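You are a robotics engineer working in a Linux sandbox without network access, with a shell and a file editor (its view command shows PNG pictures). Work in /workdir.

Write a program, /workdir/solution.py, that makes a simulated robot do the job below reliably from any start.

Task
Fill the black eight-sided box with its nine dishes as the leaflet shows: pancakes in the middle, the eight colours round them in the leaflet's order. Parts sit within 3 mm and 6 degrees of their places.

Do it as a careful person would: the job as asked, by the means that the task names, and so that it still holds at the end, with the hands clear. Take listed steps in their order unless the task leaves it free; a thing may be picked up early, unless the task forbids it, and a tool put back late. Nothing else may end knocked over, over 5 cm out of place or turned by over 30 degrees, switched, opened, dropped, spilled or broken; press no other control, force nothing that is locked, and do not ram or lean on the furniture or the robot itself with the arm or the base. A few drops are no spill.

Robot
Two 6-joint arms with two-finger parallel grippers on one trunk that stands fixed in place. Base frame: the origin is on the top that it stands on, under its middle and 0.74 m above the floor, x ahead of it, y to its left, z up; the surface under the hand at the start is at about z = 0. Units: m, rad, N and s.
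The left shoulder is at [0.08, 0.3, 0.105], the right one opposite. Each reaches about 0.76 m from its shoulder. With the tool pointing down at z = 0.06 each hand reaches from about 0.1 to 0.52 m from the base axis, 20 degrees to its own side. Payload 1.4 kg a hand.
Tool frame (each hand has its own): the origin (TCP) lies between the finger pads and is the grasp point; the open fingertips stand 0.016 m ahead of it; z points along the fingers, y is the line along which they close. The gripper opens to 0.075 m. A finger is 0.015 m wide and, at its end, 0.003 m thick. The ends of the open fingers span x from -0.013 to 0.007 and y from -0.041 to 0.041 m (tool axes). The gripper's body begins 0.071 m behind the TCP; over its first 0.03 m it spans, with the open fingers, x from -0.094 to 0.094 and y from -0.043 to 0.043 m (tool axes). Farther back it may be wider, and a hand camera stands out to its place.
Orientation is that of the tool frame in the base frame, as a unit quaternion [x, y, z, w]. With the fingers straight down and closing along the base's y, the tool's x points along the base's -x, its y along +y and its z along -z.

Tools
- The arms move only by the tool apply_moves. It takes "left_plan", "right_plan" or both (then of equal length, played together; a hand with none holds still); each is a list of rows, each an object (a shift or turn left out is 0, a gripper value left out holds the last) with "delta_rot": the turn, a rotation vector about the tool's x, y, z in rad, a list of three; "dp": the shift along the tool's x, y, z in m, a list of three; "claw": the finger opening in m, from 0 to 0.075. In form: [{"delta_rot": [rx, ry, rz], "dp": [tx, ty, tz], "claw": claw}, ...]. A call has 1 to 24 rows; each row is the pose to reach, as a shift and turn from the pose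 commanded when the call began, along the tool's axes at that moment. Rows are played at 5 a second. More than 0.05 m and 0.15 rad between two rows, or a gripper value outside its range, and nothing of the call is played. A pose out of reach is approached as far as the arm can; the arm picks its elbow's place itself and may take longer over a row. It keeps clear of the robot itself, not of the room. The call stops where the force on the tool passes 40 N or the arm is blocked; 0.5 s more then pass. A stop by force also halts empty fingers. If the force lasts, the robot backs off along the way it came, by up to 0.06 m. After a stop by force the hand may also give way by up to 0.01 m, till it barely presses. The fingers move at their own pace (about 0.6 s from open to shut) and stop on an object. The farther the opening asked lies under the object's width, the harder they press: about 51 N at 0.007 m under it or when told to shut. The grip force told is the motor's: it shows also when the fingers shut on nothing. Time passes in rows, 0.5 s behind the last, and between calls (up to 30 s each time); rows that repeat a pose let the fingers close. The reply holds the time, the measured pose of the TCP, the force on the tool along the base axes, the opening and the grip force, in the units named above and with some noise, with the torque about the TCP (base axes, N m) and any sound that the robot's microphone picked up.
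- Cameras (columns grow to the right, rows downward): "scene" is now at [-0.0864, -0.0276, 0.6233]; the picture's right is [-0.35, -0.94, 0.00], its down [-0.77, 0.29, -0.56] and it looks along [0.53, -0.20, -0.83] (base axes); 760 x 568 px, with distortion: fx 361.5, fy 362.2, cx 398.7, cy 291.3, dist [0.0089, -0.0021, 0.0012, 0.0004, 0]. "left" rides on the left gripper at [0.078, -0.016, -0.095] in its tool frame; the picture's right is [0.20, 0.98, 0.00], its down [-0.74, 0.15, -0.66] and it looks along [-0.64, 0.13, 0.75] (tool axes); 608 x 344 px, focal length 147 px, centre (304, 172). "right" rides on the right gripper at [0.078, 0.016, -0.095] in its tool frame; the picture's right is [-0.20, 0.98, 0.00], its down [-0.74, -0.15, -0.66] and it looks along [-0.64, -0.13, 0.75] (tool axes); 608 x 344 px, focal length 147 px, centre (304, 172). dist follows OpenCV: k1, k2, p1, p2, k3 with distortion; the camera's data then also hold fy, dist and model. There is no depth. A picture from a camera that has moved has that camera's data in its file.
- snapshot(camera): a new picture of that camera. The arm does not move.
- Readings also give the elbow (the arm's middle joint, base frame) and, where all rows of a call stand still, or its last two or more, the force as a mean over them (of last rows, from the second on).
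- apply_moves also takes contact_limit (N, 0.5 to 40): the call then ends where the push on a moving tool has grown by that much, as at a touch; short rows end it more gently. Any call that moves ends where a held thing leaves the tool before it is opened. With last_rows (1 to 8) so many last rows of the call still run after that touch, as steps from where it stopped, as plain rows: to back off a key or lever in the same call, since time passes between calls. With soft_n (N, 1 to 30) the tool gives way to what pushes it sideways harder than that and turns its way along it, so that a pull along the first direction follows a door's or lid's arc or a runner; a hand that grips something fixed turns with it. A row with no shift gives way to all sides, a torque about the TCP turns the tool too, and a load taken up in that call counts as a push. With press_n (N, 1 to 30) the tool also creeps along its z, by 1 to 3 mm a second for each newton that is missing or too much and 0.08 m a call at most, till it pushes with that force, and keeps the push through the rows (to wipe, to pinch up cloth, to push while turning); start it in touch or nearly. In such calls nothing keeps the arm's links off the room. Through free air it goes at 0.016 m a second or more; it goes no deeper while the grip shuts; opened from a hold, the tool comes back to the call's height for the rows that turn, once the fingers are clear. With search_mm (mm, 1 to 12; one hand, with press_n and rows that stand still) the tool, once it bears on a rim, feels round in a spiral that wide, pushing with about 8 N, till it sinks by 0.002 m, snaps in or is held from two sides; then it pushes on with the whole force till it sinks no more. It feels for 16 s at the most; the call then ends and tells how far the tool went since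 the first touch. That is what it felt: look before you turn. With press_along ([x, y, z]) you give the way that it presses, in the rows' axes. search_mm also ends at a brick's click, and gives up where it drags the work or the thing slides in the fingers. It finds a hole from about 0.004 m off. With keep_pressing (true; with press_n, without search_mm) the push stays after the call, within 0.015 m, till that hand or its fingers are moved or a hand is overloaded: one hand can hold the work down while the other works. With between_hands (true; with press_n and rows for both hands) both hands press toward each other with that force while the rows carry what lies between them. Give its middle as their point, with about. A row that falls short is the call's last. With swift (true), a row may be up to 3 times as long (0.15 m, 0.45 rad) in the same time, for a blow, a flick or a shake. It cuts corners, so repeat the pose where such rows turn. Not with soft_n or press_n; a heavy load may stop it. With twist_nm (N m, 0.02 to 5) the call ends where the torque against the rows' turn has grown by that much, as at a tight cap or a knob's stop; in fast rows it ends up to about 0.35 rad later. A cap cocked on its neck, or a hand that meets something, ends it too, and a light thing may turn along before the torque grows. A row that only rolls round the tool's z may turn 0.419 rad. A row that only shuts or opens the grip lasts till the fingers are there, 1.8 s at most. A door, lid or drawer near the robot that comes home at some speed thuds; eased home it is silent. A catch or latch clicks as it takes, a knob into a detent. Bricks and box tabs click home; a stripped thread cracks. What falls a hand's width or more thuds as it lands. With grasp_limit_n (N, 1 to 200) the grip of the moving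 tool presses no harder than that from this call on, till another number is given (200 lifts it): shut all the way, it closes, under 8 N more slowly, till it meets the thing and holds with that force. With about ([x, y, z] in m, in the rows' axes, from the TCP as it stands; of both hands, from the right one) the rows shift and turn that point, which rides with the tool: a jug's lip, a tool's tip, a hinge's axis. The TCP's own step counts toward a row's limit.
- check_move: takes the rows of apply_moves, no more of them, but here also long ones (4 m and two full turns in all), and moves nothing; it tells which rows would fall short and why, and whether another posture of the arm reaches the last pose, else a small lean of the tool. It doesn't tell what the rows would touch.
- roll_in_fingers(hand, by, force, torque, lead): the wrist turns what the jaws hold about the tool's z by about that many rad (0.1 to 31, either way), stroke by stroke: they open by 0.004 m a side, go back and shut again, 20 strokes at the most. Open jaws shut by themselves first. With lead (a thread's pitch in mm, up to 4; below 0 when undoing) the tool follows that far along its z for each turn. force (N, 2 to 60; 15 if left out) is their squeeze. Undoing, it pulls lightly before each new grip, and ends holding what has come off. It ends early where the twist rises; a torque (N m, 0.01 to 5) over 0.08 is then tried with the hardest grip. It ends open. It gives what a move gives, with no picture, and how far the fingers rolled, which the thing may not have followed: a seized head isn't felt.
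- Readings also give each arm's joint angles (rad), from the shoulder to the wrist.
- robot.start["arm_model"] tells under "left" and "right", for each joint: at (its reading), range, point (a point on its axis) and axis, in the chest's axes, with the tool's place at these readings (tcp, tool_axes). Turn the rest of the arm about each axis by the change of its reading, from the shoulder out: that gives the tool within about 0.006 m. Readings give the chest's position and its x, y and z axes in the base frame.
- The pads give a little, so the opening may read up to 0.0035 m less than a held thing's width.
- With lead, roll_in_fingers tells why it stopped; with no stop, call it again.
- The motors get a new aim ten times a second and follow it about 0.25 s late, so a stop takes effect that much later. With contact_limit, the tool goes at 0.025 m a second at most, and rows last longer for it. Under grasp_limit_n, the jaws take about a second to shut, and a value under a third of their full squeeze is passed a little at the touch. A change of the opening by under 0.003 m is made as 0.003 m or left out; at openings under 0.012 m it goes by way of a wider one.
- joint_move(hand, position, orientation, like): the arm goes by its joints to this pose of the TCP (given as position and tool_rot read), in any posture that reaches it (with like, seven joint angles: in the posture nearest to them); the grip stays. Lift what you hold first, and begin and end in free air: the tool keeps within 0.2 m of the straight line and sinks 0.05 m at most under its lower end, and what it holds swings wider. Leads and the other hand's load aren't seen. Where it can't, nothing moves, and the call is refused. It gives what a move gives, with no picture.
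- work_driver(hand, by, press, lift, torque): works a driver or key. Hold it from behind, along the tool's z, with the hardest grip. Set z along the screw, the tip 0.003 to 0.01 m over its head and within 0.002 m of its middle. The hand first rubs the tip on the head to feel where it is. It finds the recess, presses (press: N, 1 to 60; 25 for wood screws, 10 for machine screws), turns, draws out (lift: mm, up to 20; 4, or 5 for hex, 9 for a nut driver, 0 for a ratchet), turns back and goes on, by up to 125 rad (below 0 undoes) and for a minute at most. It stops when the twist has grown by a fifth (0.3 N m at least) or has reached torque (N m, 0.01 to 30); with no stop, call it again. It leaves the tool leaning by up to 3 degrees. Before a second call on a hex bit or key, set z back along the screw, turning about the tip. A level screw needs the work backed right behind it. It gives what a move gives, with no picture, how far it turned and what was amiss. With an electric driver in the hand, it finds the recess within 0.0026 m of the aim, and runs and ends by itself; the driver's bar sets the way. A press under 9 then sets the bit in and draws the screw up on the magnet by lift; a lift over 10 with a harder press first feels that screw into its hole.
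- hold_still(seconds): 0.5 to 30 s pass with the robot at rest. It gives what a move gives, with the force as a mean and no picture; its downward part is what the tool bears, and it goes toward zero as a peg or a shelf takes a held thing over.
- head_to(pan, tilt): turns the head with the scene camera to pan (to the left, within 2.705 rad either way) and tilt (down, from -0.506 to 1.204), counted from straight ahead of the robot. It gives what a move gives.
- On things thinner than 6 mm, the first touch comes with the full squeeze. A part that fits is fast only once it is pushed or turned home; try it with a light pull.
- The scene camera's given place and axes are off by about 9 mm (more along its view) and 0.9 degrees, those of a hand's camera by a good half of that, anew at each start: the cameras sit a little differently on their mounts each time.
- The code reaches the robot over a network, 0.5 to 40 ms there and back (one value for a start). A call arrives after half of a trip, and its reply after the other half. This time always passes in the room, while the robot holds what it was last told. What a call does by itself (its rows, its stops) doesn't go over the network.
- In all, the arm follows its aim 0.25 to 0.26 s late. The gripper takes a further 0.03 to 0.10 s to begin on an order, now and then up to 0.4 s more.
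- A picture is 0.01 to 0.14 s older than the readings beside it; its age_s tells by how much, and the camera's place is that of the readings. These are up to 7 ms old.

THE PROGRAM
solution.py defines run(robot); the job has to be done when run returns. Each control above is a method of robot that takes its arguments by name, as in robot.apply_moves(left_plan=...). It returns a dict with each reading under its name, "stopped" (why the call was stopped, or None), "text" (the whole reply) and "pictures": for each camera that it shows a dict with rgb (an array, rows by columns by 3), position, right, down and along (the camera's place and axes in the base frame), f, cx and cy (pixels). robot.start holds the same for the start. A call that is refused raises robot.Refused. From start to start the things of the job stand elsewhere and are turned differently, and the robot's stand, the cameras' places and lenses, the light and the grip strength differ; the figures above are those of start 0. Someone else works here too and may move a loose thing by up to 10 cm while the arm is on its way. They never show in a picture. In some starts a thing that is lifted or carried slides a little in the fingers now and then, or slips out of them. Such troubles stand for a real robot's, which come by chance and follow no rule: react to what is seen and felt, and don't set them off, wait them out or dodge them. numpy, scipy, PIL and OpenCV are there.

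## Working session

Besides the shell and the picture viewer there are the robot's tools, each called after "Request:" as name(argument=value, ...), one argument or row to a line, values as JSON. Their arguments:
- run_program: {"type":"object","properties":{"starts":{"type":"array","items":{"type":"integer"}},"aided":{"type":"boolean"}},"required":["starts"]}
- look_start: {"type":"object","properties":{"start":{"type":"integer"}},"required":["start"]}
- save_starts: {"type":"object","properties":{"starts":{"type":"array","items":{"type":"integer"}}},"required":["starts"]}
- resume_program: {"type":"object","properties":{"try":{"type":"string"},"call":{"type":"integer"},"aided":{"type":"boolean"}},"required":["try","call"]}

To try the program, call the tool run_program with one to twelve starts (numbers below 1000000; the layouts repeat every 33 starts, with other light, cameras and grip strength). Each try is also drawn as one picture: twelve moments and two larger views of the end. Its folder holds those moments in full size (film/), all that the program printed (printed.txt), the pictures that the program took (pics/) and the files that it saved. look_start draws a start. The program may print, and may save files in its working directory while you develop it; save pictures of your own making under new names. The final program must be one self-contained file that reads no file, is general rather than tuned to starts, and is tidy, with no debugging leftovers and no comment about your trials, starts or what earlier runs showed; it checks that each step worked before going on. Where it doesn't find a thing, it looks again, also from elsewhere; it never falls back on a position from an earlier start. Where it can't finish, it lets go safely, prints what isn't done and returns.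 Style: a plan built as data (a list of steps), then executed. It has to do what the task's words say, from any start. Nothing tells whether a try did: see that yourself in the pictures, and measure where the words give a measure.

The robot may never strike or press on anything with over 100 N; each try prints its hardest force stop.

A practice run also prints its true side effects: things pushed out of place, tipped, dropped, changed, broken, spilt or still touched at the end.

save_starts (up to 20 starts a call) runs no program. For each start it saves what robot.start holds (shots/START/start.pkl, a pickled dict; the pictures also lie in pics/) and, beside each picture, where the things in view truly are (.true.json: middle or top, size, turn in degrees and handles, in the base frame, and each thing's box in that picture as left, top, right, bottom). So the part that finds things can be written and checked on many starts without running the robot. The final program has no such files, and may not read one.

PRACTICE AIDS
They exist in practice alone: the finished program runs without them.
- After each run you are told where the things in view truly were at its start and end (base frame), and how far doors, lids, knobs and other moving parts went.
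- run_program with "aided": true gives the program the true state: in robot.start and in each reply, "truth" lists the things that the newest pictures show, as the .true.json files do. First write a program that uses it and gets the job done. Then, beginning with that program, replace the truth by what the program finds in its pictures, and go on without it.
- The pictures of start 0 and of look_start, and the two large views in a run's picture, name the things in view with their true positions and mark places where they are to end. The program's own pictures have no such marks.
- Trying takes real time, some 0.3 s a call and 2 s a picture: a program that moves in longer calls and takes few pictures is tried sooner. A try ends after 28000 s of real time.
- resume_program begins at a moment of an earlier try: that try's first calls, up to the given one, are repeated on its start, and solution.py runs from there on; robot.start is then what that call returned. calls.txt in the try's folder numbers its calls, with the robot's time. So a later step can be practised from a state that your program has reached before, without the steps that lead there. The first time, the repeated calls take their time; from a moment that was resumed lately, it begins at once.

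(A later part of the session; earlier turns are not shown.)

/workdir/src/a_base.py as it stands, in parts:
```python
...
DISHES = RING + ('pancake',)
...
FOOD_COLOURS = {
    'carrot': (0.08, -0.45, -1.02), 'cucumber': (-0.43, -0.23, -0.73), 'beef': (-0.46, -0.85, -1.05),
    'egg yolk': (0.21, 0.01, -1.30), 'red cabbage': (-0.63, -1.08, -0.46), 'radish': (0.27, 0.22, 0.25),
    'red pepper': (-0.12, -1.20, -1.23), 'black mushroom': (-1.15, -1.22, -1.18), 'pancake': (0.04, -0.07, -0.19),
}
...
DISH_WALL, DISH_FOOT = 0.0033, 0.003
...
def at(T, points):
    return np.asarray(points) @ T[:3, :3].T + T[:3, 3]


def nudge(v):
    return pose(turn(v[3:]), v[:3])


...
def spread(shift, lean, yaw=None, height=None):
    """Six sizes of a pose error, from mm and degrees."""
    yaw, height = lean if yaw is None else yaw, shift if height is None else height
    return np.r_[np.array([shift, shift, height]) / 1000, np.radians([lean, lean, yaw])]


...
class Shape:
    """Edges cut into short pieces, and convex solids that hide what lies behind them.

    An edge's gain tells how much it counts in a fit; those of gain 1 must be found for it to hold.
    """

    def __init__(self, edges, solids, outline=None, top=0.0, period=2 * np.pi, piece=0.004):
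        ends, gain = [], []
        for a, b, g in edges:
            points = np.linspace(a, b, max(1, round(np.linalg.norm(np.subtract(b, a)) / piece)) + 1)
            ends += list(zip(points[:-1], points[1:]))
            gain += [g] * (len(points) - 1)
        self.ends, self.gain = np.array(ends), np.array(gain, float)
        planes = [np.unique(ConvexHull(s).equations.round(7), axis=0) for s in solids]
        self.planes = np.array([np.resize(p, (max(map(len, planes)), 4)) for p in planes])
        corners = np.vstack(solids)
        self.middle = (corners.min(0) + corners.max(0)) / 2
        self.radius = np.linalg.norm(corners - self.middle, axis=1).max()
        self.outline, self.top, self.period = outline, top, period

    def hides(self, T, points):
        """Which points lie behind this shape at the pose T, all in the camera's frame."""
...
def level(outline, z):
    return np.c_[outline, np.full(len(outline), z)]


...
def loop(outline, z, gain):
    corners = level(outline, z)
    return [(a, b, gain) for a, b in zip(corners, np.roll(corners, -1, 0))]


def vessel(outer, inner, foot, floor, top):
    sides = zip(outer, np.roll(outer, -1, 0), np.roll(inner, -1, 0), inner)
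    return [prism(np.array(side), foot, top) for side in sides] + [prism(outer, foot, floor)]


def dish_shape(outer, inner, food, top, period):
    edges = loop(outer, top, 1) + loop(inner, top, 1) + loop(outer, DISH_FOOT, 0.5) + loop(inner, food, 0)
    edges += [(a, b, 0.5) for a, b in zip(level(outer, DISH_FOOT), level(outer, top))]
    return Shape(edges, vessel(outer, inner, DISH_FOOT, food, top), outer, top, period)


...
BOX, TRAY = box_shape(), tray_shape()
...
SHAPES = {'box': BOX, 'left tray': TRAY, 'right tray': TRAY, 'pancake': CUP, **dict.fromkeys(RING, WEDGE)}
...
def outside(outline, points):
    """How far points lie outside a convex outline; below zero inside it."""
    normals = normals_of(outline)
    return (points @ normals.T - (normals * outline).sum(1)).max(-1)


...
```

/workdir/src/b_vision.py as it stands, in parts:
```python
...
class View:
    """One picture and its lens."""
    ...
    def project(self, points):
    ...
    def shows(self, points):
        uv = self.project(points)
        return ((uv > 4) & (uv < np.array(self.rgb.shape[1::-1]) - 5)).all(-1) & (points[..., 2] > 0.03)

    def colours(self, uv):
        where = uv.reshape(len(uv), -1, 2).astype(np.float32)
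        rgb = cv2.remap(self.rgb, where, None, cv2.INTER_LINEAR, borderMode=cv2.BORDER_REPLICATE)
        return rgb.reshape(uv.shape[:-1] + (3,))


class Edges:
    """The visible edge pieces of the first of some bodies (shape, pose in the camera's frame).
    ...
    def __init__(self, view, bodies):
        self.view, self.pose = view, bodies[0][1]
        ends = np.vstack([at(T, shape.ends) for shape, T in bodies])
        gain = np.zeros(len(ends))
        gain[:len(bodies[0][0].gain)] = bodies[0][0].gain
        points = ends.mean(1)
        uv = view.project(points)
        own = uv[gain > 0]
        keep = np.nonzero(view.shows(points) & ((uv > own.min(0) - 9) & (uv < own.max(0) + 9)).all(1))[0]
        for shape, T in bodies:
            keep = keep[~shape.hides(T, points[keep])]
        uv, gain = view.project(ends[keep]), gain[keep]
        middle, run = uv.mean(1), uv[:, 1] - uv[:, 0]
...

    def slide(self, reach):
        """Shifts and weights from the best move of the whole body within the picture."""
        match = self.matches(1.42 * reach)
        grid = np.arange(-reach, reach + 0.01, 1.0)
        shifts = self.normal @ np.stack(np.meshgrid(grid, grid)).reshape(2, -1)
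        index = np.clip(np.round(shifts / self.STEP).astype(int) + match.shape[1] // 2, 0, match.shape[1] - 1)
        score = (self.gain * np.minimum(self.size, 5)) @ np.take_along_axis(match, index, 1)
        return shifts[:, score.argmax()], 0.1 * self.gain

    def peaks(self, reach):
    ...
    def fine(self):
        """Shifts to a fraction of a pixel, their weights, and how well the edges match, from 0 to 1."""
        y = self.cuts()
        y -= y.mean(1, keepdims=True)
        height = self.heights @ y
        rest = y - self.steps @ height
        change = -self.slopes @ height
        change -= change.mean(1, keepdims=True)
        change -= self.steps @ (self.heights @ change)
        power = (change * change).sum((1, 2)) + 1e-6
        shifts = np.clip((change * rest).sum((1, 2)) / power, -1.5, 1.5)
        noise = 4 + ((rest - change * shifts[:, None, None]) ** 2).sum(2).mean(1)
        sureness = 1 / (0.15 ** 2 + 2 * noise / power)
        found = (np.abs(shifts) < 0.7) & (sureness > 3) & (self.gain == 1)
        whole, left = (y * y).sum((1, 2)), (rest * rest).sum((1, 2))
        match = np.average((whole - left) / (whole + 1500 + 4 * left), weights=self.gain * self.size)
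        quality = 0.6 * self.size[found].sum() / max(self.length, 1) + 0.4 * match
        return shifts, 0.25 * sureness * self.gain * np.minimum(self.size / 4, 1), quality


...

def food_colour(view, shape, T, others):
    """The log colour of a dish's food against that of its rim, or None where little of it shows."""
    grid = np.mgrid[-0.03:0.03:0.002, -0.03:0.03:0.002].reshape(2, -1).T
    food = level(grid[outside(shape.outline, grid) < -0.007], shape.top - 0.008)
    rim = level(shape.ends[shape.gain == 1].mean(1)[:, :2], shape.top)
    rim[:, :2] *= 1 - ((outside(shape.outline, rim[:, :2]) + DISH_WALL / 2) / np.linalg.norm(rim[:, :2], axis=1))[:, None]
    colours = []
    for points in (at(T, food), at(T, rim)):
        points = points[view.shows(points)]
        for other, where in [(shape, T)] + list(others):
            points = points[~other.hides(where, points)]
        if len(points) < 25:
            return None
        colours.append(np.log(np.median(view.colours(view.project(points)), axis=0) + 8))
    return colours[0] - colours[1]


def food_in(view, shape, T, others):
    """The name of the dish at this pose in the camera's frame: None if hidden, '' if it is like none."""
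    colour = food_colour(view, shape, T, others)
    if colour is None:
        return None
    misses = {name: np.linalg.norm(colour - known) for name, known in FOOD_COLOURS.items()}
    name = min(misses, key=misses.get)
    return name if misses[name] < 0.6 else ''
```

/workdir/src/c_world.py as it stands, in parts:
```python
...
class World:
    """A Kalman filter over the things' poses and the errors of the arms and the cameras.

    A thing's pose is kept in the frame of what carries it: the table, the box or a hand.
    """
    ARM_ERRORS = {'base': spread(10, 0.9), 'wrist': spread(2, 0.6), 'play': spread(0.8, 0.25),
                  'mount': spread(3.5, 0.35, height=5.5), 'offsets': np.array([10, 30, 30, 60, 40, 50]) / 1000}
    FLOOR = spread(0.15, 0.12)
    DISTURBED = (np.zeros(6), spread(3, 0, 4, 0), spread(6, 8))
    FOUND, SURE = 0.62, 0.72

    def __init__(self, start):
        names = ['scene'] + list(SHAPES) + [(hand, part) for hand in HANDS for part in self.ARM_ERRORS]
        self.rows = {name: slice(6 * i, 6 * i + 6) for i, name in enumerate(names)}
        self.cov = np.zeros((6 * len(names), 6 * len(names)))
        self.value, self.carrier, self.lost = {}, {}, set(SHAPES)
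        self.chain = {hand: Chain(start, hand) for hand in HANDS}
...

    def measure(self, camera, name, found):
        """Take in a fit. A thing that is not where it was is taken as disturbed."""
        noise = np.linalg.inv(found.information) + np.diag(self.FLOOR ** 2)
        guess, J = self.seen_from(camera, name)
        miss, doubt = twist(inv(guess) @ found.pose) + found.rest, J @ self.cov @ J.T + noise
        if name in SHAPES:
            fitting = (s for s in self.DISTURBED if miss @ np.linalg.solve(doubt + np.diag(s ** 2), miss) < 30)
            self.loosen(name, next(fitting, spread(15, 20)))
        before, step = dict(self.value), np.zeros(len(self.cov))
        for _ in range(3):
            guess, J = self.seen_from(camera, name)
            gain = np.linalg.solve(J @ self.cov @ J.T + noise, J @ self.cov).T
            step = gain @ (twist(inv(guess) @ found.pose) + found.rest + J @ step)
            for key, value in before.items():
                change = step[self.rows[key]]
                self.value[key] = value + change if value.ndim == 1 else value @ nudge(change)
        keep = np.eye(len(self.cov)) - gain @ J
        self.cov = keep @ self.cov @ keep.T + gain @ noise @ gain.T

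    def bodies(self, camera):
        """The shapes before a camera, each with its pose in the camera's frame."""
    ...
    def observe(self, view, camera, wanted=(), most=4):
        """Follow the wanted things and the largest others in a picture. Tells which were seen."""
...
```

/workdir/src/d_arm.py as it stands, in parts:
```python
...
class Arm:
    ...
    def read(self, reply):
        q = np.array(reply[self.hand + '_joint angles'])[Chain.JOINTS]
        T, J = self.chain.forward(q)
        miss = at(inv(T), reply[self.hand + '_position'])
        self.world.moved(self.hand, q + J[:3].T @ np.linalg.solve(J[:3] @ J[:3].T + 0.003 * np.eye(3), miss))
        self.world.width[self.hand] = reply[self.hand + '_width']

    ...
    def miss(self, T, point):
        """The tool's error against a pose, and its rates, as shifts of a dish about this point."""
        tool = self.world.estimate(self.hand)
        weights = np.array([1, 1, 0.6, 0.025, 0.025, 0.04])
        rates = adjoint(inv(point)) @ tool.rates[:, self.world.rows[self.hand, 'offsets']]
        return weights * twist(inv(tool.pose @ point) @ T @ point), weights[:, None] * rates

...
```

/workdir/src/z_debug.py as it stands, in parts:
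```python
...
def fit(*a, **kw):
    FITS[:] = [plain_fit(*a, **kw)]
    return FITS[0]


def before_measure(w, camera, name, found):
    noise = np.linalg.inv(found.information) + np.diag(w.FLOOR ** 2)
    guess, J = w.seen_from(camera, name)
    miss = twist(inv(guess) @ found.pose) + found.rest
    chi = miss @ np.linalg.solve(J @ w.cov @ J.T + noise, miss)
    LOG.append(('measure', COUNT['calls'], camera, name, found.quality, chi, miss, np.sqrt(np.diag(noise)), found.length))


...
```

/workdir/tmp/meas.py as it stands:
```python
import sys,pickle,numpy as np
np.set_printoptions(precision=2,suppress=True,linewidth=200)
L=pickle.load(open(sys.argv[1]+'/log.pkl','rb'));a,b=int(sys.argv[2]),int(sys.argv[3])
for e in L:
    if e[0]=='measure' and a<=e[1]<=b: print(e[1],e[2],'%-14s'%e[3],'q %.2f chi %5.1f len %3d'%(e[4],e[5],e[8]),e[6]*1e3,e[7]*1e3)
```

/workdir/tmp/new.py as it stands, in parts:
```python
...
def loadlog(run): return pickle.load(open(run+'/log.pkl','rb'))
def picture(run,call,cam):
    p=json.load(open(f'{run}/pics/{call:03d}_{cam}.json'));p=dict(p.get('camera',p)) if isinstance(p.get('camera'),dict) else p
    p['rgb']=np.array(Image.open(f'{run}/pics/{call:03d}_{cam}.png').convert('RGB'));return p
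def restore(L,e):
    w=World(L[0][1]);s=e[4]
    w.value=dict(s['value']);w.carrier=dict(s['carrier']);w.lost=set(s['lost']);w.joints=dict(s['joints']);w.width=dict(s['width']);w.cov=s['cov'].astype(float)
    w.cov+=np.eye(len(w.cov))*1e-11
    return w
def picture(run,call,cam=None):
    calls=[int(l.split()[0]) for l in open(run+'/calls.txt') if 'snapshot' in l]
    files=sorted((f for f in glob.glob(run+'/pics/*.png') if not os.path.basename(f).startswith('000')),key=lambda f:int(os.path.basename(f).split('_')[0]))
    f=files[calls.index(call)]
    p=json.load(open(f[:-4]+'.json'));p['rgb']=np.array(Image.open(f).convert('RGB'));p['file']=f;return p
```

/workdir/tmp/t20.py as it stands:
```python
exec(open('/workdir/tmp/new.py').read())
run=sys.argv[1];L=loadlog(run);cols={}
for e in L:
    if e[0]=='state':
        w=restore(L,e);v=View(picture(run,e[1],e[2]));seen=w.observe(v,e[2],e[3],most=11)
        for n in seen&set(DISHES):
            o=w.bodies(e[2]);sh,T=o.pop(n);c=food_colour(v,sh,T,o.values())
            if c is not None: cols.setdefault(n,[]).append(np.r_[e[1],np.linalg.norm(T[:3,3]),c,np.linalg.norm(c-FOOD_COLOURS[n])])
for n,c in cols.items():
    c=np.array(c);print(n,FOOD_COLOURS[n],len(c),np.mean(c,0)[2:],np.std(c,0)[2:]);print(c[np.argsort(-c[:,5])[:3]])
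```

View /workdir/tmp/a.png

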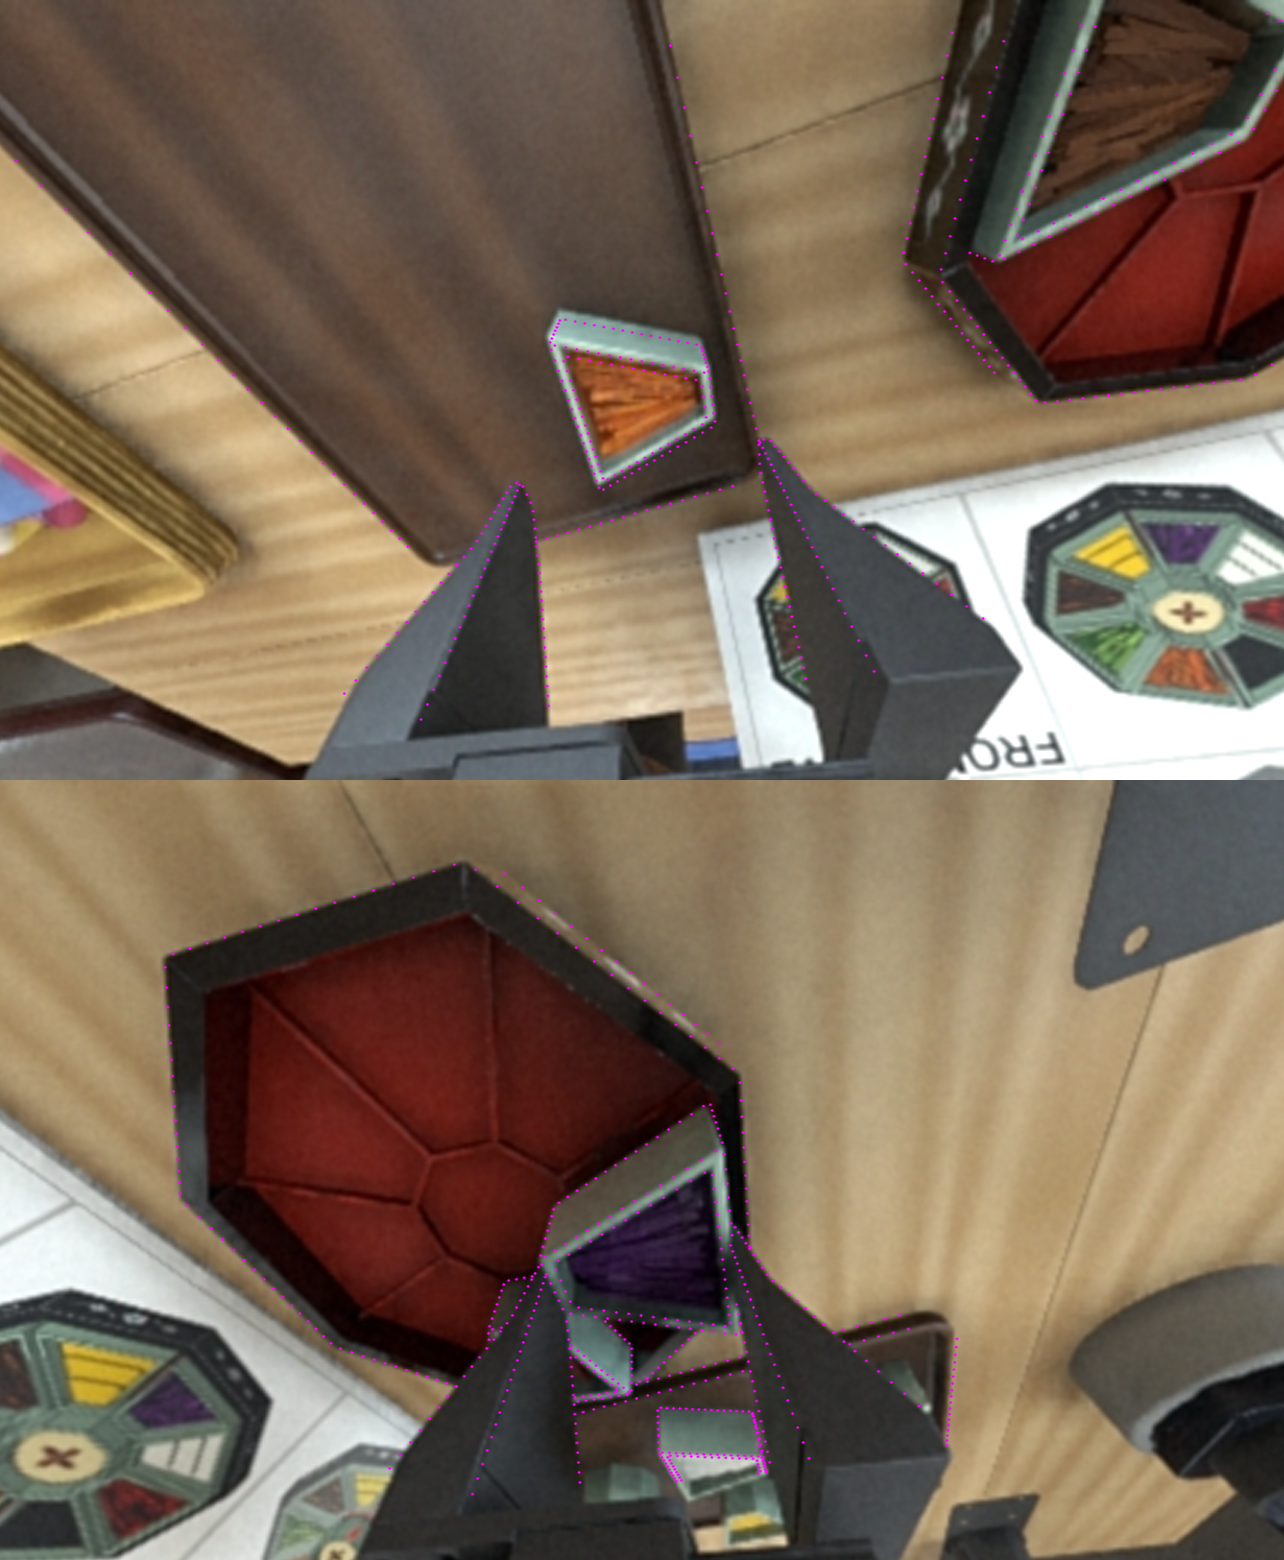

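```bash
cd /workdir; python3 tmp/meas.py runs/006_start0 95 131; cat > tmp/moves.py <<'EOF'
import sys,pickle,numpy as np
np.set_printoptions(precision=0,suppress=True,linewidth=200,formatter={'float':lambda x:'%4.0f'%x})
L=pickle.load(open(sys.argv[1]+'/log.pkl','rb'));a,b=int(sys.argv[2]),int(sys.argv[3])
for e in L:
    if e[0]=='move' and a<=e[1]<=b:
        _,c,h,q0,a0,aims,way,q1=e
        F=[x for x in L if x[0]=='call' and x[1]==c][0][4][h+'_force']
        print(c,len(aims),'way',way*1e3,'daim',(aims[-1]-a0)*1e3,'dq',(q1-q0)*1e3,'lag',(aims[-1]-q1)*1e3,np.array(F))
EOF
python3 tmp/moves.py runs/006_start0 24 126
```

```text
96 right box            q 0.82 chi   0.5 len 557 [ 0.16 -0.    0.01  0.85  2.08 -0.47] [0.17 0.15 0.18 2.52 2.54 2.36]
96 right red cabbage    q 0.86 chi   0.5 len 372 [-0.29 -0.37 -0.35 -4.71  7.59 -4.26] [ 0.48  0.52  0.48  7.74 12.86  6.98]
96 right red pepper     q 0.86 chi   2.9 len  73 [  2.16  -1.15  -1.74  -1.94 -30.63   7.85] [ 4.9   1.34  3.27 33.96 58.96 57.25]
99 right box            q 0.89 chi   0.3 len 466 [ 0.36 -0.23 -0.18  0.38  0.4  -0.51] [0.17 0.16 0.2  2.94 2.85 2.51]
99 right red cabbage    q 0.96 chi   0.4 len 331 [ 0.22  0.61  0.11  0.66 -4.05  2.57] [ 0.42  0.57  0.55  9.95 12.73  4.8 ]
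99 right red pepper     q 0.91 chi   0.8 len 130 [ -0.68  -0.22   0.65 -14.3    7.23  -6.91] [ 2.5   0.8   2.16 15.71 18.31 15.8 ]
102 right beef           q 0.95 chi   1.5 len 318 [ 0.1  -0.33  0.3   6.37 -6.22 -3.95] [ 0.44  0.47  0.45 10.05 15.1   5.61]
102 right right tray     q 0.93 chi   7.8 len 455 [ 0.78 -1.21 -0.31  0.68  3.25 -6.41] [0.4  0.38 0.36 4.32 4.9  3.47]
104 right beef           q 0.95 chi   3.7 len 372 [-0.65 -0.52 -0.4   4.71 -0.51  7.1 ] [0.3  0.33 0.29 6.4  9.78 4.93]
104 right right tray     q 0.94 chi   6.4 len 503 [-0.47 -1.11 -0.13  6.79 -6.75  7.05] [0.43 0.44 0.34 3.87 4.36 3.84]
106 right beef           q 0.92 chi   2.3 len 397 [-0.22  0.52  0.07  8.    1.54  5.7 ] [0.27 0.29 0.25 5.22 8.36 4.95]
106 right right tray     q 0.94 chi   8.1 len 483 [-0.73 -1.12 -0.03  7.54 -6.69  7.84] [0.47 0.44 0.38 4.21 4.09 3.98]
110 right box            q 0.85 chi   1.4 len 344 [-1.2   0.35  0.01  1.57  5.55  4.03] [0.16 0.18 0.25 4.06 3.32 2.7 ]
110 right beef           q 0.86 chi   0.3 len 382 [-0.25 -0.24  0.08  9.18 14.52  3.  ] [ 0.34  0.27  0.27  5.53 11.48  7.24]
110 right red cabbage    q 0.92 chi   5.2 len 553 [ -0.71  -0.55  -0.88 -17.17  15.45  -1.73] [ 0.44  0.3   0.32  8.48 13.43  3.37]
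110 right red pepper     q 0.93 chi   1.3 len 404 [-0.28  0.03 -0.02  2.94  4.58 -2.73] [0.46 0.35 0.49 5.53 6.82 4.36]
112 right box            q 0.89 chi   1.0 len 353 [ 0.38 -0.17 -0.03  0.08  2.47  0.67] [0.16 0.17 0.23 3.62 3.21 2.63]
112 right beef           q 0.87 chi   1.5 len 388 [-0.5   0.21 -0.11  5.06 15.31 10.15] [0.27 0.24 0.25 5.21 8.85 5.41]
112 right red cabbage    q 0.88 chi  14.6 len 594 [ -0.84  -0.94  -1.37 -22.37  20.19  -1.81] [ 0.4   0.29  0.27  8.07 12.21  3.06]
112 right red pepper     q 0.92 chi   2.3 len 447 [ 0.21 -0.35 -0.5  -1.63  0.22 -2.79] [0.39 0.29 0.39 4.62 5.66 4.14]
117 right box            q 0.89 chi   2.0 len 342 [-0.75  0.04  0.55  0.55  1.89  3.48] [0.16 0.17 0.23 3.64 3.23 2.65]
117 right beef           q 0.89 chi   0.4 len 388 [-0.17  0.07 -0.05  1.77  5.36  4.09] [0.27 0.25 0.25 5.18 8.79 5.35]
117 right red cabbage    q 0.91 chi   6.8 len 587 [ -0.72  -0.69  -0.83 -19.47  18.57  -2.51] [ 0.41  0.3   0.29  8.38 12.49  3.32]
117 right red pepper     q 0.92 chi   1.1 len 455 [ 0.03 -0.08 -0.26  2.41  1.54  0.01] [0.4  0.32 0.4  4.73 5.79 4.09]
119 right box            q 0.89 chi   0.6 len 357 [ 0.14  0.23  0.14 -1.48  0.91  0.74] [0.16 0.17 0.2  3.17 3.01 2.56]
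119 right beef           q 0.87 chi   0.9 len 388 [-0.27  0.02  0.11  2.58  8.66  6.74] [0.27 0.24 0.24 5.08 8.73 5.31]
119 right red cabbage    q 0.92 chi  18.2 len 633 [ -0.87  -1.09  -1.23 -30.51  24.11  -2.01] [ 0.37  0.29  0.27  8.39 11.14  3.3 ]
119 right red pepper     q 0.93 chi   3.6 len 503 [ 0.2  -0.21 -0.53  2.48  1.16 -1.77] [0.34 0.27 0.33 3.99 4.79 3.79]
121 right box            q 0.85 chi   1.2 len 394 [-0.35 -0.39  0.08 -1.34  2.19  1.04] [0.16 0.16 0.18 2.88 2.91 2.54]
121 right beef           q 0.89 chi   0.6 len 391 [-0.06  0.25 -0.11  4.67  2.8   2.25] [0.27 0.26 0.25 5.21 8.94 5.36]
121 right red pepper     q 0.91 chi   2.6 len 552 [-0.08  0.13 -0.31  4.3   1.38  1.63] [0.35 0.3  0.32 3.82 4.41 3.67]
121 right red cabbage    q 0.85 chi  16.6 len 632 [ -0.7   -0.78  -0.63 -27.45  32.16  -7.84] [ 0.35  0.25  0.27  6.79 10.46  3.41]
123 right box            q 0.86 chi   2.9 len 417 [-0.18  0.44  0.6   0.22 -0.51  0.87] [0.16 0.16 0.17 2.69 2.77 2.48]
123 right beef           q 0.87 chi   2.4 len 385 [  0.5    0.24  -0.03   3.05 -15.08  -6.  ] [ 0.32  0.3   0.27  5.81 10.41  6.22]
123 right red pepper     q 0.92 chi   2.4 len 586 [-0.16  0.23 -0.07  5.13  2.81  2.58] [0.34 0.29 0.3  3.59 4.1  3.59]
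123 right red cabbage    q 0.82 chi  19.9 len 660 [ -0.81  -0.88  -0.6  -28.35  33.17  -7.42] [0.32 0.23 0.23 6.33 9.31 3.2 ]
126 right box            q 0.86 chi   2.5 len 418 [ 0.21  0.45  0.29  1.31 -0.96  1.39] [0.16 0.16 0.17 2.7  2.75 2.48]
126 right beef           q 0.87 chi   0.7 len 384 [ 0.26  0.12 -0.09 -0.37 -7.07 -2.18] [0.3  0.3  0.27 5.79 9.96 5.96]
126 right red pepper     q 0.91 chi   0.6 len 583 [-0.04  0.07 -0.14  1.39  1.4   0.79] [0.34 0.29 0.3  3.64 4.15 3.71]
126 right red cabbage    q 0.83 chi  12.1 len 658 [ -0.8   -0.77  -0.69 -23.76  27.81  -4.86] [0.33 0.26 0.24 7.08 9.38 3.15]
129 right box            q 0.91 chi   0.5 len 425 [0.   0.11 0.08 1.31 3.2  0.08] [0.16 0.16 0.19 3.21 3.16 2.57]
129 right red cabbage    q 0.94 chi   5.5 len 562 [ -0.76  -0.38   0.09 -19.9   24.64  -1.05] [ 0.45  0.3   0.31  8.82 14.09  3.24]
129 right beef           q 0.96 chi   5.2 len 327 [ 0.33 -0.02 -0.55 20.14 -2.67 -6.37] [ 0.45  0.44  0.43  9.76 15.47  5.97]
129 right red pepper     q 0.95 chi   0.4 len 425 [-0.2   0.07  0.05  0.61  3.    0.42] [0.44 0.34 0.47 5.36 6.79 4.17]
131 right carrot         q 0.90 chi   8.5 len 313 [-0.21  3.33  0.71  9.86 14.23  4.16] [ 0.48  0.55  0.5  11.83 16.42  5.95]
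131 right beef           q 0.97 chi  14.3 len 442 [  2.04  -2.28  -0.18  -4.36  -5.4  -11.13] [ 1.14  0.29  1.02 13.19  8.76  8.62]
131 right right tray     q 0.93 chi  98.7 len 484 [ -1.45  -0.37  -2.84 -20.82   7.8  -11.86] [1.   0.26 0.79 9.57 4.17 3.86]
25 28 way [  28   15  -19    3   -2   32] daim [1111 -205  298  -70  -19 1245] dq [1106 -224  296  -70  -24 1234] lag [   2    6  -11    8    3    9] [  -3   -2   -2]
27 7 way [  -3    2    6   -6   -3   -2] daim [ -10   10   70  -68  -14  -21] dq [  -2   10   54  -55    1   -2] lag [  -6    6    6   -6  -12  -10] [   0    1    1]
29 1 way [   0   -4    0   -5    0   -6] daim [   0  -19    0   -2    0   -2] dq [  -4   -2    3   -6   -7  -10] lag [  -3  -12    4   -2   -5   -2] [   2    2    0]
30 1 way [   0   -5    0    0    0    0] daim [   0   -3    0    0    0    0] dq [  -0    0   -0    1    0    0] lag [  -3  -15    4   -4   -5   -2] [   0    0   -1]
31 1 way [   0   -5    0   -3    0    0] daim [   0   -2    0   -3    0    0] dq [   0   -4    0   -4    1   -0] lag [  -3  -13    4   -2   -6   -2] [  -1    0   -2]
33 7 way [  -3    4    5   -6   -3    0] daim [  -8   36   47  -54   -8    0] dq [  -7   17   48  -53   -5   -2] lag [  -4    5    4   -3   -8   -0] [  -0    1    1]
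35 1 way [   0   -6    0    0   -5    4] daim [   0  -20    0    0   -2    9] dq [  -2   -2    5   -5   -5    3] lag [  -1  -14    1    0   -5    6] [   1    1   -2]
36 1 way [   0   -8    0    0   -3    0] daim [   0   -4    0    0   -3    0] dq [   2    0   -0    1    1    2] lag [  -3  -18    1   -1   -9    4] [   2    1   -2]
37 1 way [   0   -9    0    0    0    3] daim [   0   -2    0    0    0    5] dq [  -1   -6   -0   -1    0    4] lag [  -2  -14    1   -0  -10    5] [   3    3   -1]
38 1 way [   0    0    0    0   -4   -8] daim [   0    0    0    0   -2  -17] dq [  -1   -0   -0    0   -6  -11] lag [  -1  -14    1   -0   -6   -2] [   4    2   -1]
40 5 way [   0    2    5   -7    0   -2] daim [   0   36   33  -43    0   -4] dq [   0   17   27  -36   -0   -1] lag [  -1    4    8   -8   -6   -6] [   0    1    1]
42 4 way [   0    3    5   -7    0   -2] daim [   0   10   20  -28    0    1] dq [   1    8   21  -30   -2    1] lag [  -2    6    8   -6   -5   -7] [   0   -0    0]
45 9 way [   0   -2  -14   16    0    0] daim [   0  -51 -163  192    0    0] dq [   0  -38 -148  185    1   -5] lag [  -2   -9   -9    4   -6   -2] [   0   -1   -1]
47 21 way [ -50    2   -2    4    3   -8] daim [-1294 -366  367   -2   61 -121] dq [-1288 -379  368    1   55 -117] lag [  -9    3   -8   -1   -0   -7] [  -1    0   -1]
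49 9 way [  -2    3   11  -15    2    2] daim [   2   25  155 -177    9   16] dq [  -8   21  138 -170    4    0] lag [  -0    7   10   -8    4    8] [   0   -1    2]
51 4 way [   2    4   11  -16    0    0] daim [  11   20   52  -72    0    0] dq [   6   19   54  -69   -0    4] lag [   3    7    9  -12    3   -1] [   0   -1    1]
53 1 way [   0    0    0   -5    0  -10] daim [   0    0    0   -2    0  -12] dq [  -2    6    6   -9    1  -11] lag [   2    1    4   -6    2   -4] [  -2    2   -1]
54 1 way [   0  -11    0    0    0    6] daim [   0  -22    0    0    0   16] dq [  -0  -12    0   -0    0    5] lag [   3   -9    4   -6    2    6] [   1   -2    1]
57 12 way [   2   -3  -13   14    0    2] daim [   7  -52 -201  246    0    3] dq [   5  -50 -185  235   -0    9] lag [   2   -8  -12    5    2    0] [   0   -0   -1]
59 27 way [  29   11  -10   -2   -3  -48] daim [1500   75  -43  -10  -48 -1247] dq [1500   68  -49   -3  -47 -1239] lag [   2   -1   -7   -2    1   -7] [  -2   -4   -4]
61 9 way [  -2   -3    7   -7    0    0] daim [ -14  -26   91  -86    0    0] dq [  -8  -16   76  -83   -1   -5] lag [  -2  -10    9   -6    3   -1] [   0    2    1]
63 7 way [   0    3    6   -8    2    3] daim [   0   27   53  -67    5   13] dq [   1   14   55  -67    0    7] lag [  -1    1    8   -7    7    8] [  -1    0    1]
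65 5 way [   2    2    6   -8    2    3] daim [   3   14   35  -47    1    3] dq [   4   12   34  -47   -1    4] lag [   1    3   10   -8    8    8] [  -0    1    1]
67 4 way [   2    3    4   -6    2    3] daim [   2   14   19  -28    1    1] dq [   2    4   23  -25   -2    2] lag [   3   13    6  -12    9    9] [  -0    0    2]
69 1 way [  -3    0    0   -5    0    0] daim [ -12    0    0   -2    0    0] dq [   2    4    3   -6    1   12] lag [  -8    8    4   -9    8   -1] [  -0    2    3]
70 1 way [   0   -6    0    0    0  -21] daim [   0  -24    0    0    0  -25] dq [  -0   -4    1    1   -1  -17] lag [  -8  -12    2  -10    9   -9] [  -0    2   -2]
71 1 way [  -3    0    0   -6    0    4] daim [  -2    0    0   -3    0   18] dq [  -6   -4    0   -0   -6    7] lag [  -4   -8    2  -13   15    2] [   1    2   -0]
72 1 way [   0    0    0   -4    0  -12] daim [   0    0    0   -2    0  -20] dq [  -1    1   -0    0    1   -4] lag [  -4   -9    2  -15   15  -14] [  -2    2   -2]
73 1 way [   0    0    0   -4    0   -5] daim [   0    0    0   -2    0   -2] dq [   0   -0    0    0   -0   -1] lag [  -4   -9    2  -17   15  -15] [   0    0   -1]
74 1 way [   0    0    0   -4    0   -6] daim [   0    0    0   -2    0   -2] dq [   0   -3    2   -1   -0   -6] lag [  -4   -6   -0  -18   15  -11] [   1    3    0]
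76 1 way [  -3    0    0   -5    0    0] daim [  -4    0    0   -2    0    0] dq [  -0   -0    1    1   -2   -2] lag [  -6   -6    1  -21   17   -8] [  -2    3   -1]
77 1 way [  -3    0    0   -6    0    0] daim [  -2    0    0   -2    0    0] dq [  -1   -0   -0   -0   -1    0] lag [  -7   -6    1  -23   18   -8] [   0    3    0]
78 1 way [  -4    0    0   -6    0    0] daim [  -2    0    0   -2    0    0] dq [  -0   -0    1   -1    0    0] lag [  -9   -6    0  -24   18   -8] [   1    3    0]
79 1 way [  -3    0    0   -5    0    0] daim [  -2    0    0   -2    0    0] dq [   0    0    0    0    0    0] lag [ -11   -6    0  -26   18   -8] [   0    2   -0]
80 1 way [  -3    0    0   -5    0    0] daim [  -2    0    0   13    0    0] dq [  -4   -1    1   -2   -4   -0] lag [  -9   -5   -1  -11   22   -8] [  -0    2   -1]
81 1 way [   0    0    0   -4    0   -6] daim [   0    0    0   -2    0   -5] dq [  -3   -1    1   -1   -3   -3] lag [  -6   -4   -2  -12   25  -10] [  -0    3    1]
83 1 way [  17    0    0   -5   22   18] daim [  24    0    0   -2   -0   30] dq [  18   -1    1   -3    8   16] lag [   2   -4   -1  -13   18    7] [   1   -1   -1]
84 1 way [ -12    0    0    0    0  -15] daim [ -18    0    0    0    0  -30] dq [  -6    0    1    0   -1   -8] lag [ -10   -4   -2  -13   18  -15] [  -1    2    1]
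85 1 way [   0    0    0   -3    8    4] daim [   0    0    0   -2    2   24] dq [  -0    1   -0   -1    0    8] lag [  -9   -5   -2  -15   20    2] [  -0    2   -0]
86 1 way [  -5   -5    0    0    0  -13] daim [  -2  -10    0    0    0  -23] dq [  -4  -10    2    1   -2  -12] lag [  -7   -5   -4  -16   22  -10] [  -2    1   -2]
87 1 way [  -3    0    0   -4    0    0] daim [  -2    0    0   -2    0    0] dq [  -0    0    0   -0    0   -0] lag [  -9   -6   -4  -18   22  -10] [  -1    2    0]
88 1 way [   0    0    0   -3    0   -3] daim [   0    0    0   -2    0   -2] dq [  -2   -0   -0    0   -3   -1] lag [  -7   -5   -4  -20   24  -11] [  -1    2   -0]
90 1 way [  -3    0    0   -4    0    0] daim [  -4    0    0   -2    0    0] dq [  -2   -1    1   -1   -5   -2] lag [  -6   -6   -4  -22   29   -7] [  -2    2   -1]
91 1 way [   0    0    0   -4    5    0] daim [   0    0    0   -2  -20    0] dq [  -1   -0   -1   -0   -3    2] lag [  -5   -5   -4  -23   13   -9] [  -1    1   -1]
92 1 way [   0    0    0   -3    7    0] daim [   0    0    0   -2    2    0] dq [  -0   -0    0    0    0   -0] lag [  -5   -5   -4  -26   14   -9] [   0    2   -1]
93 1 way [   0    0    0   -3    6    0] daim [   0    0    0   14    2    0] dq [  -0   -0    0    0    0    0] lag [  -5   -5   -4  -11   16   -9] [  -0    0   -1]
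94 1 way [   0    0    0   -4    6    0] daim [   0    0    0   -2    2    0] dq [   0    0    0    0    0    0] lag [  -5   -5   -4  -13   18   -9] [  -1    2   -1]
95 1 way [   0    0    0   -4    6    0] daim [   0    0    0   -2    2    0] dq [  -0    0   -0   -0    0   -0] lag [  -4   -5   -4  -15   20   -9] [  -2    0   -1]
98 10 way [  -2   -2  -13   15    0   -2] daim [  -4  -42 -162  211    0   -2] dq [  -6  -43 -156  194   -1   -7] lag [  -2   -5  -10    6   14   -4] [  -1    0   -2]
101 33 way [ -23   22  -24    4    3   42] daim [-1763  287 -282   44   49 1142] dq [-1761  271 -280   44   57 1130] lag [  -1   11  -12    4    4   11] [  -1    3   -0]
103 8 way [   2    4   11  -15    2    3] daim [   9   25  148 -171    2    6] dq [  -0   31  126 -160    1    8] lag [   6    6    9   -7    5    5] [   0   -0    2]
105 4 way [   2    4   10  -14    0   -3] daim [   1   19   48  -66    0  -18] dq [  -0   12   54  -70    1   -7] lag [   5   14    1   -2    4   -8] [  -0   -0    1]
108 11 way [   2   -2  -14   15    0    2] daim [   1  -67 -184  228    0   10] dq [   6  -45 -170  216    1    7] lag [   0  -10  -14    9    4    2] [  -1    0   -4]
109 15 way [  58   28  -27    2   -3   -9] daim [1241  -85  123   -7  -31  -97] dq [1239 -100  116    2  -29  -93] lag [   3    4   -6    1    2   -2] [  -4   -0   -2]
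111 8 way [   3    2    4   -6    2    2] daim [   5   26   60  -64   14   17] dq [   5   22   50  -62    9    5] lag [   4    7    5   -2    7   10] [  -0   -0    1]
113 1 way [   0    0    0    3    6   11] daim [   0    0    0   11    2    7] dq [   1    2    5    2    5   11] lag [   3    4    1    6    5    6] [  -1   -0    0]
114 1 way [   0   -9    0   -3    0   -3] daim [   0  -22    0  -16    0  -17] dq [   1   -3   -0   -9    4   -7] lag [   2  -15    1   -1    1   -3] [   4   -1   -0]
115 1 way [   0   -6    0    6    0   12] daim [   0   -2    0   12    0   21] dq [   0   -8   -0    2   -0   15] lag [   2   -9    2    9    2    3] [   3    0    0]
116 1 way [   0    0    0    4    0   -5] daim [   0    0    0    2    0  -15] dq [  -0    1   -0    4   -1   -7] lag [   2  -10    2    7    3   -5] [   1    0    0]
118 7 way [   3    3    4   -6    2    3] daim [   5   42   43  -62    7   15] dq [   5   25   40  -51    6    9] lag [   3    7    6   -5    4    2] [  -0   -1    0]
120 5 way [   2    2    5   -7    2    0] daim [   3   15   33  -46    3    0] dq [  -0   14   37  -51    0   -1] lag [   6    7    4    0    7    2] [   2   -1    1]
122 3 way [   3    3    5   -6    2    3] daim [  -1   11   20  -27    1    7] dq [   4   10   18  -21    7    4] lag [   1    7    5   -4    0    4] [   1   -1    0]
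124 1 way [   0    0    0    0   -5    0] daim [   0    0    0    0   -9    0] dq [  -0    1    1   -2   -2   -1] lag [   2    7    5   -4   -6    4] [  -0   -1    2]
125 1 way [   4   -3    0    0    0    0] daim [   4  -20    0    0    0    0] dq [   2   -4    3   -5   -0    0] lag [   4   -9    2    1   -6    3] [   4   -2    0]
```

```bash
cd /workdir; python3 - <<'EOF'
s=open('src/a_base.py').read()
s=s.replace('''    An edge's gain tells how much it counts in a fit; those of gain 1 must be found for it to hold.
    """
''','''    An edge's gain tells how much it counts in a fit; those of gain 1 must be found for it to hold.
    The rim holds points that are all of one colour.
    """
''')
s=s.replace("period=2 * np.pi, piece=0.004):","period=2 * np.pi, piece=0.004, rim=np.zeros((0, 3))):")
s=s.replace("self.outline, self.top, self.period = outline, top, period","self.outline, self.top, self.period, self.rim = outline, top, period, rim")
s=s.replace('''    return Shape(edges, vessel(outer, inner, DISH_FOOT, food, top), outer, top, period)
''','''    rim = [np.linspace(a, b, round(np.linalg.norm(b - a) / 0.003), False) for a, b, _ in loop((outer + inner) / 2, top, 0)]
    return Shape(edges, vessel(outer, inner, DISH_FOOT, food, top), outer, top, period, rim=np.vstack(rim))
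''')
open('src/a_base.py','w').write(s)
s=open('src/b_vision.py').read()
s=s.replace('''        self.view, self.pose = view, bodies[0][1]
        ends = np.vstack([at(T, shape.ends) for shape, T in bodies])
''','''        self.view, self.pose = view, bodies[0][1]
        self.rim = view.project(view.visible(at(self.pose, bodies[0][0].rim), bodies))
        ends = np.vstack([at(T, shape.ends) for shape, T in bodies])
''')
s=s.replace('''    def colours(self, uv):''','''    def visible(self, points, bodies):
        points = points[self.shows(points)]
        for shape, T in bodies:
            points = points[~shape.hides(T, points)] if len(points) else points
        return points

    def colours(self, uv):''')
s=s.replace('''    def slide(self, reach):''','''    def patchiness(self, moves):
        """How far the rim is from being of one colour, for each move within the picture."""
        if len(self.rim) < 8:
            return np.zeros(len(moves))
        light = np.log(self.view.colours(moves[:, None] + self.rim) + 15)
        light -= np.median(light, axis=1, keepdims=True)
        return np.minimum(np.linalg.norm(light - 0.5 * light.mean(-1, keepdims=True), axis=-1), 0.6).mean(1)

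    def slide(self, reach):''')
s=s.replace('''        shifts = self.normal @ np.stack(np.meshgrid(grid, grid)).reshape(2, -1)
''','''        moves = np.stack(np.meshgrid(grid, grid), -1).reshape(-1, 2)
        shifts = self.normal @ moves.T
''')
s=s.replace('''        score = (self.gain * np.minimum(self.size, 5)) @ np.take_along_axis(match, index, 1)
        return shifts[:, score.argmax()], 0.1 * self.gain
''','''        score = np.average(np.take_along_axis(match, index, 1), 0, self.gain * np.minimum(self.size, 5))
        best = np.argsort(-score)[:150]
        return shifts[:, best[np.argmax(score[best] - self.patchiness(moves[best]))]], 0.1 * self.gain
''')
s=s.replace('''        return shifts, 0.25 * sureness''','''        quality -= max(self.patchiness(np.zeros((1, 2)))[0] - 0.13, 0)
        return shifts, 0.25 * sureness''')
a=s.index('def food_colour');b=s.index('def food_in')
s=s[:a]+'''def food_colour(view, shape, T, others):
    """The log colour of a dish's food against that of its rim, or None where too little of it shows."""
    grid = np.mgrid[-0.03:0.03:0.002, -0.03:0.03:0.002].reshape(2, -1).T
    food = level(grid[outside(shape.outline, grid) < -0.007], shape.top - 0.008)
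    colours = []
    for points in (food, shape.rim):
        shown = view.visible(at(T, points), [(shape, T), *others])
        if len(shown) < 0.5 * len(points):
            return None
        colours.append(np.log(np.median(view.colours(view.project(shown)), axis=0) + 8))
    return colours[0] - colours[1]


'''+s[b:]
s=s.replace('''    misses = {name: np.linalg.norm(colour - known) for name, known in FOOD_COLOURS.items()}
''','''    misses = {name: colour - known for name, known in FOOD_COLOURS.items()}
    misses = {name: np.linalg.norm(miss - 0.65 * miss.mean()) for name, miss in misses.items()}
''').replace("return name if misses[name] < 0.6 else ''","return name if misses[name] < 0.45 else ''")
open('src/b_vision.py','w').write(s)
s=open('src/c_world.py').read()
s=s.replace("    FLOOR = spread(0.15, 0.12)\n","")
s=s.replace("np.diag(self.FLOOR ** 2)","np.diag(self.floor(name) ** 2)")
s=s.replace('''    def measure(self''','''    @staticmethod
    def floor(name):
        """The errors of a fit that come from the model and not from the picture's grain."""
        return spread(1.5, 0.7) if SHAPES.get(name) is TRAY else spread(0.2, 0.4, 0.2) if name in DISHES else spread(0.15, 0.12)

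    def measure(self''')
open('src/c_world.py','w').write(s)
s=open('src/z_debug.py').read()
s=s.replace("w.FLOOR ** 2","w.floor(name) ** 2")
open('src/z_debug.py','w').write(s)
EOF
cat > tmp/t21.py <<'EOF'
# robustness of dish fits: start off by random errors, compare with the fit from the tracked pose
exec(open('/workdir/tmp/new.py').read())
run=sys.argv[1];L=loadlog(run);rng=np.random.default_rng(1);R=[];step=int(sys.argv[2])
for e in [e for e in L if e[0]=='state'][::step]:
    w=restore(L,e);v=View(picture(run,e[1]));seen=w.observe(v,e[2],e[3],most=6)
    for n in seen&set(DISHES):
        o=w.bodies(e[2]);sh,T=o.pop(n);o=list(o.values())
        f0=fit(v,sh,T,np.diag(spread(.5,.5)**2),o)
        if f0.length<150: continue
        p0=Edges(v,[(sh,f0.pose)]+o).patchiness(np.zeros((1,2)))[0]
        R.append((e[1],n,0,f0.quality,p0,0))
        for k in range(4):
            D=spread(3,1,3,1.5);f=fit(v,sh,T@nudge(D*rng.standard_normal(6)*.7),np.diag(D**2),o)
            if not f.length: continue
            d=np.linalg.norm(v.project(at(f.pose,sh.rim))-v.project(at(f0.pose,sh.rim)),axis=1).max()
            R.append((e[1],n,1,f.quality,Edges(v,[(sh,f.pose)]+o).patchiness(np.zeros((1,2)))[0],d))
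A=np.array([r[2:] for r in R]);t=A[A[:,0]==0];f=A[A[:,0]==1]
print('true q',np.percentile(t[:,1],[0,5,25,50]),'patch',np.percentile(t[:,2],[5,50,75,95,100]))
bad=f[f[:,3]>1.3];print(len(f),len(bad),'bad q',np.sort(bad[:,1])[::-1][:20],'patch',bad[np.argsort(-bad[:,1]),2][:20],'d',bad[np.argsort(-bad[:,1]),3][:20])
print([r for r in R if r[2]==0 and r[3]<0.75])
EOF
export OMP_NUM_THREADS=1; python3 tmp/t21.py runs/006_start0 1; python3 tmp/t20.py runs/006_start0 | grep '('
```

```text
true q [0.59 0.74 0.84 0.92] patch [0.03 0.07 0.11 0.26 0.27]
492 6 bad q [0.97 0.89 0.88 0.86 0.84 0.55] patch [0.04 0.05 0.05 0.09 0.1  0.36] d [1.33 1.37 1.38 1.46 1.49 4.2 ]
[(15, 'red pepper', 0, np.float64(0.5937151953096401), np.float32(0.24799888), 0), (43, 'radish', 0, np.float64(0.7311281031392431), np.float32(0.021607699), 0), (60, 'red cabbage', 0, np.float64(0.713521583570979), np.float32(0.27414685), 0), (62, 'red cabbage', 0, np.float64(0.7075151417829355), np.float32(0.27312344), 0), (64, 'red cabbage', 0, np.float64(0.7423251919685347), np.float32(0.262778), 0), (66, 'red cabbage', 0, np.float64(0.7394522609841963), np.float32(0.24925715), 0), (82, 'red cabbage', 0, np.float64(0.7365532714269427), np.float32(0.2592073), 0), (96, 'red cabbage', 0, np.float64(0.732019266010185), np.float32(0.25995883), 0), (123, 'beef', 0, np.float64(0.7402355505673404), np.float32(0.25292984), 0)]
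carrot (0.08, -0.45, -1.02) 27 [-0.03 -0.62 -1.17  0.27] [0.06 0.1  0.14 0.16]
radish (0.27, 0.22, 0.25) 17 [0.15 0.06 0.09 0.26] [0.04 0.06 0.06 0.09]
egg yolk (0.21, 0.01, -1.3) 5 [ 0.12 -0.07 -0.86  0.48] [0.04 0.06 0.27 0.24]
pancake (0.04, -0.07, -0.19) 12 [-0.09 -0.26 -0.41  0.32] [0.03 0.04 0.05 0.07]
black mushroom (-1.15, -1.22, -1.18) 2 [-1.02 -1.08 -1.06  0.37] [0.18 0.22 0.23 0.23]
cucumber (-0.43, -0.23, -0.73) 4 [-0.59 -0.4  -0.88  0.29] [0.1  0.09 0.13 0.16]
red pepper (-0.12, -1.2, -1.23) 21 [-0.11 -1.32 -1.35  0.21] [0.07 0.13 0.15 0.17]
red cabbage (-0.63, -1.08, -0.46) 25 [-0.8  -1.32 -0.7   0.38] [0.07 0.12 0.08 0.15]
beef (-0.46, -0.85, -1.05) 16 [-0.61 -1.01 -1.19  0.26] [0.09 0.09 0.09 0.15]
```

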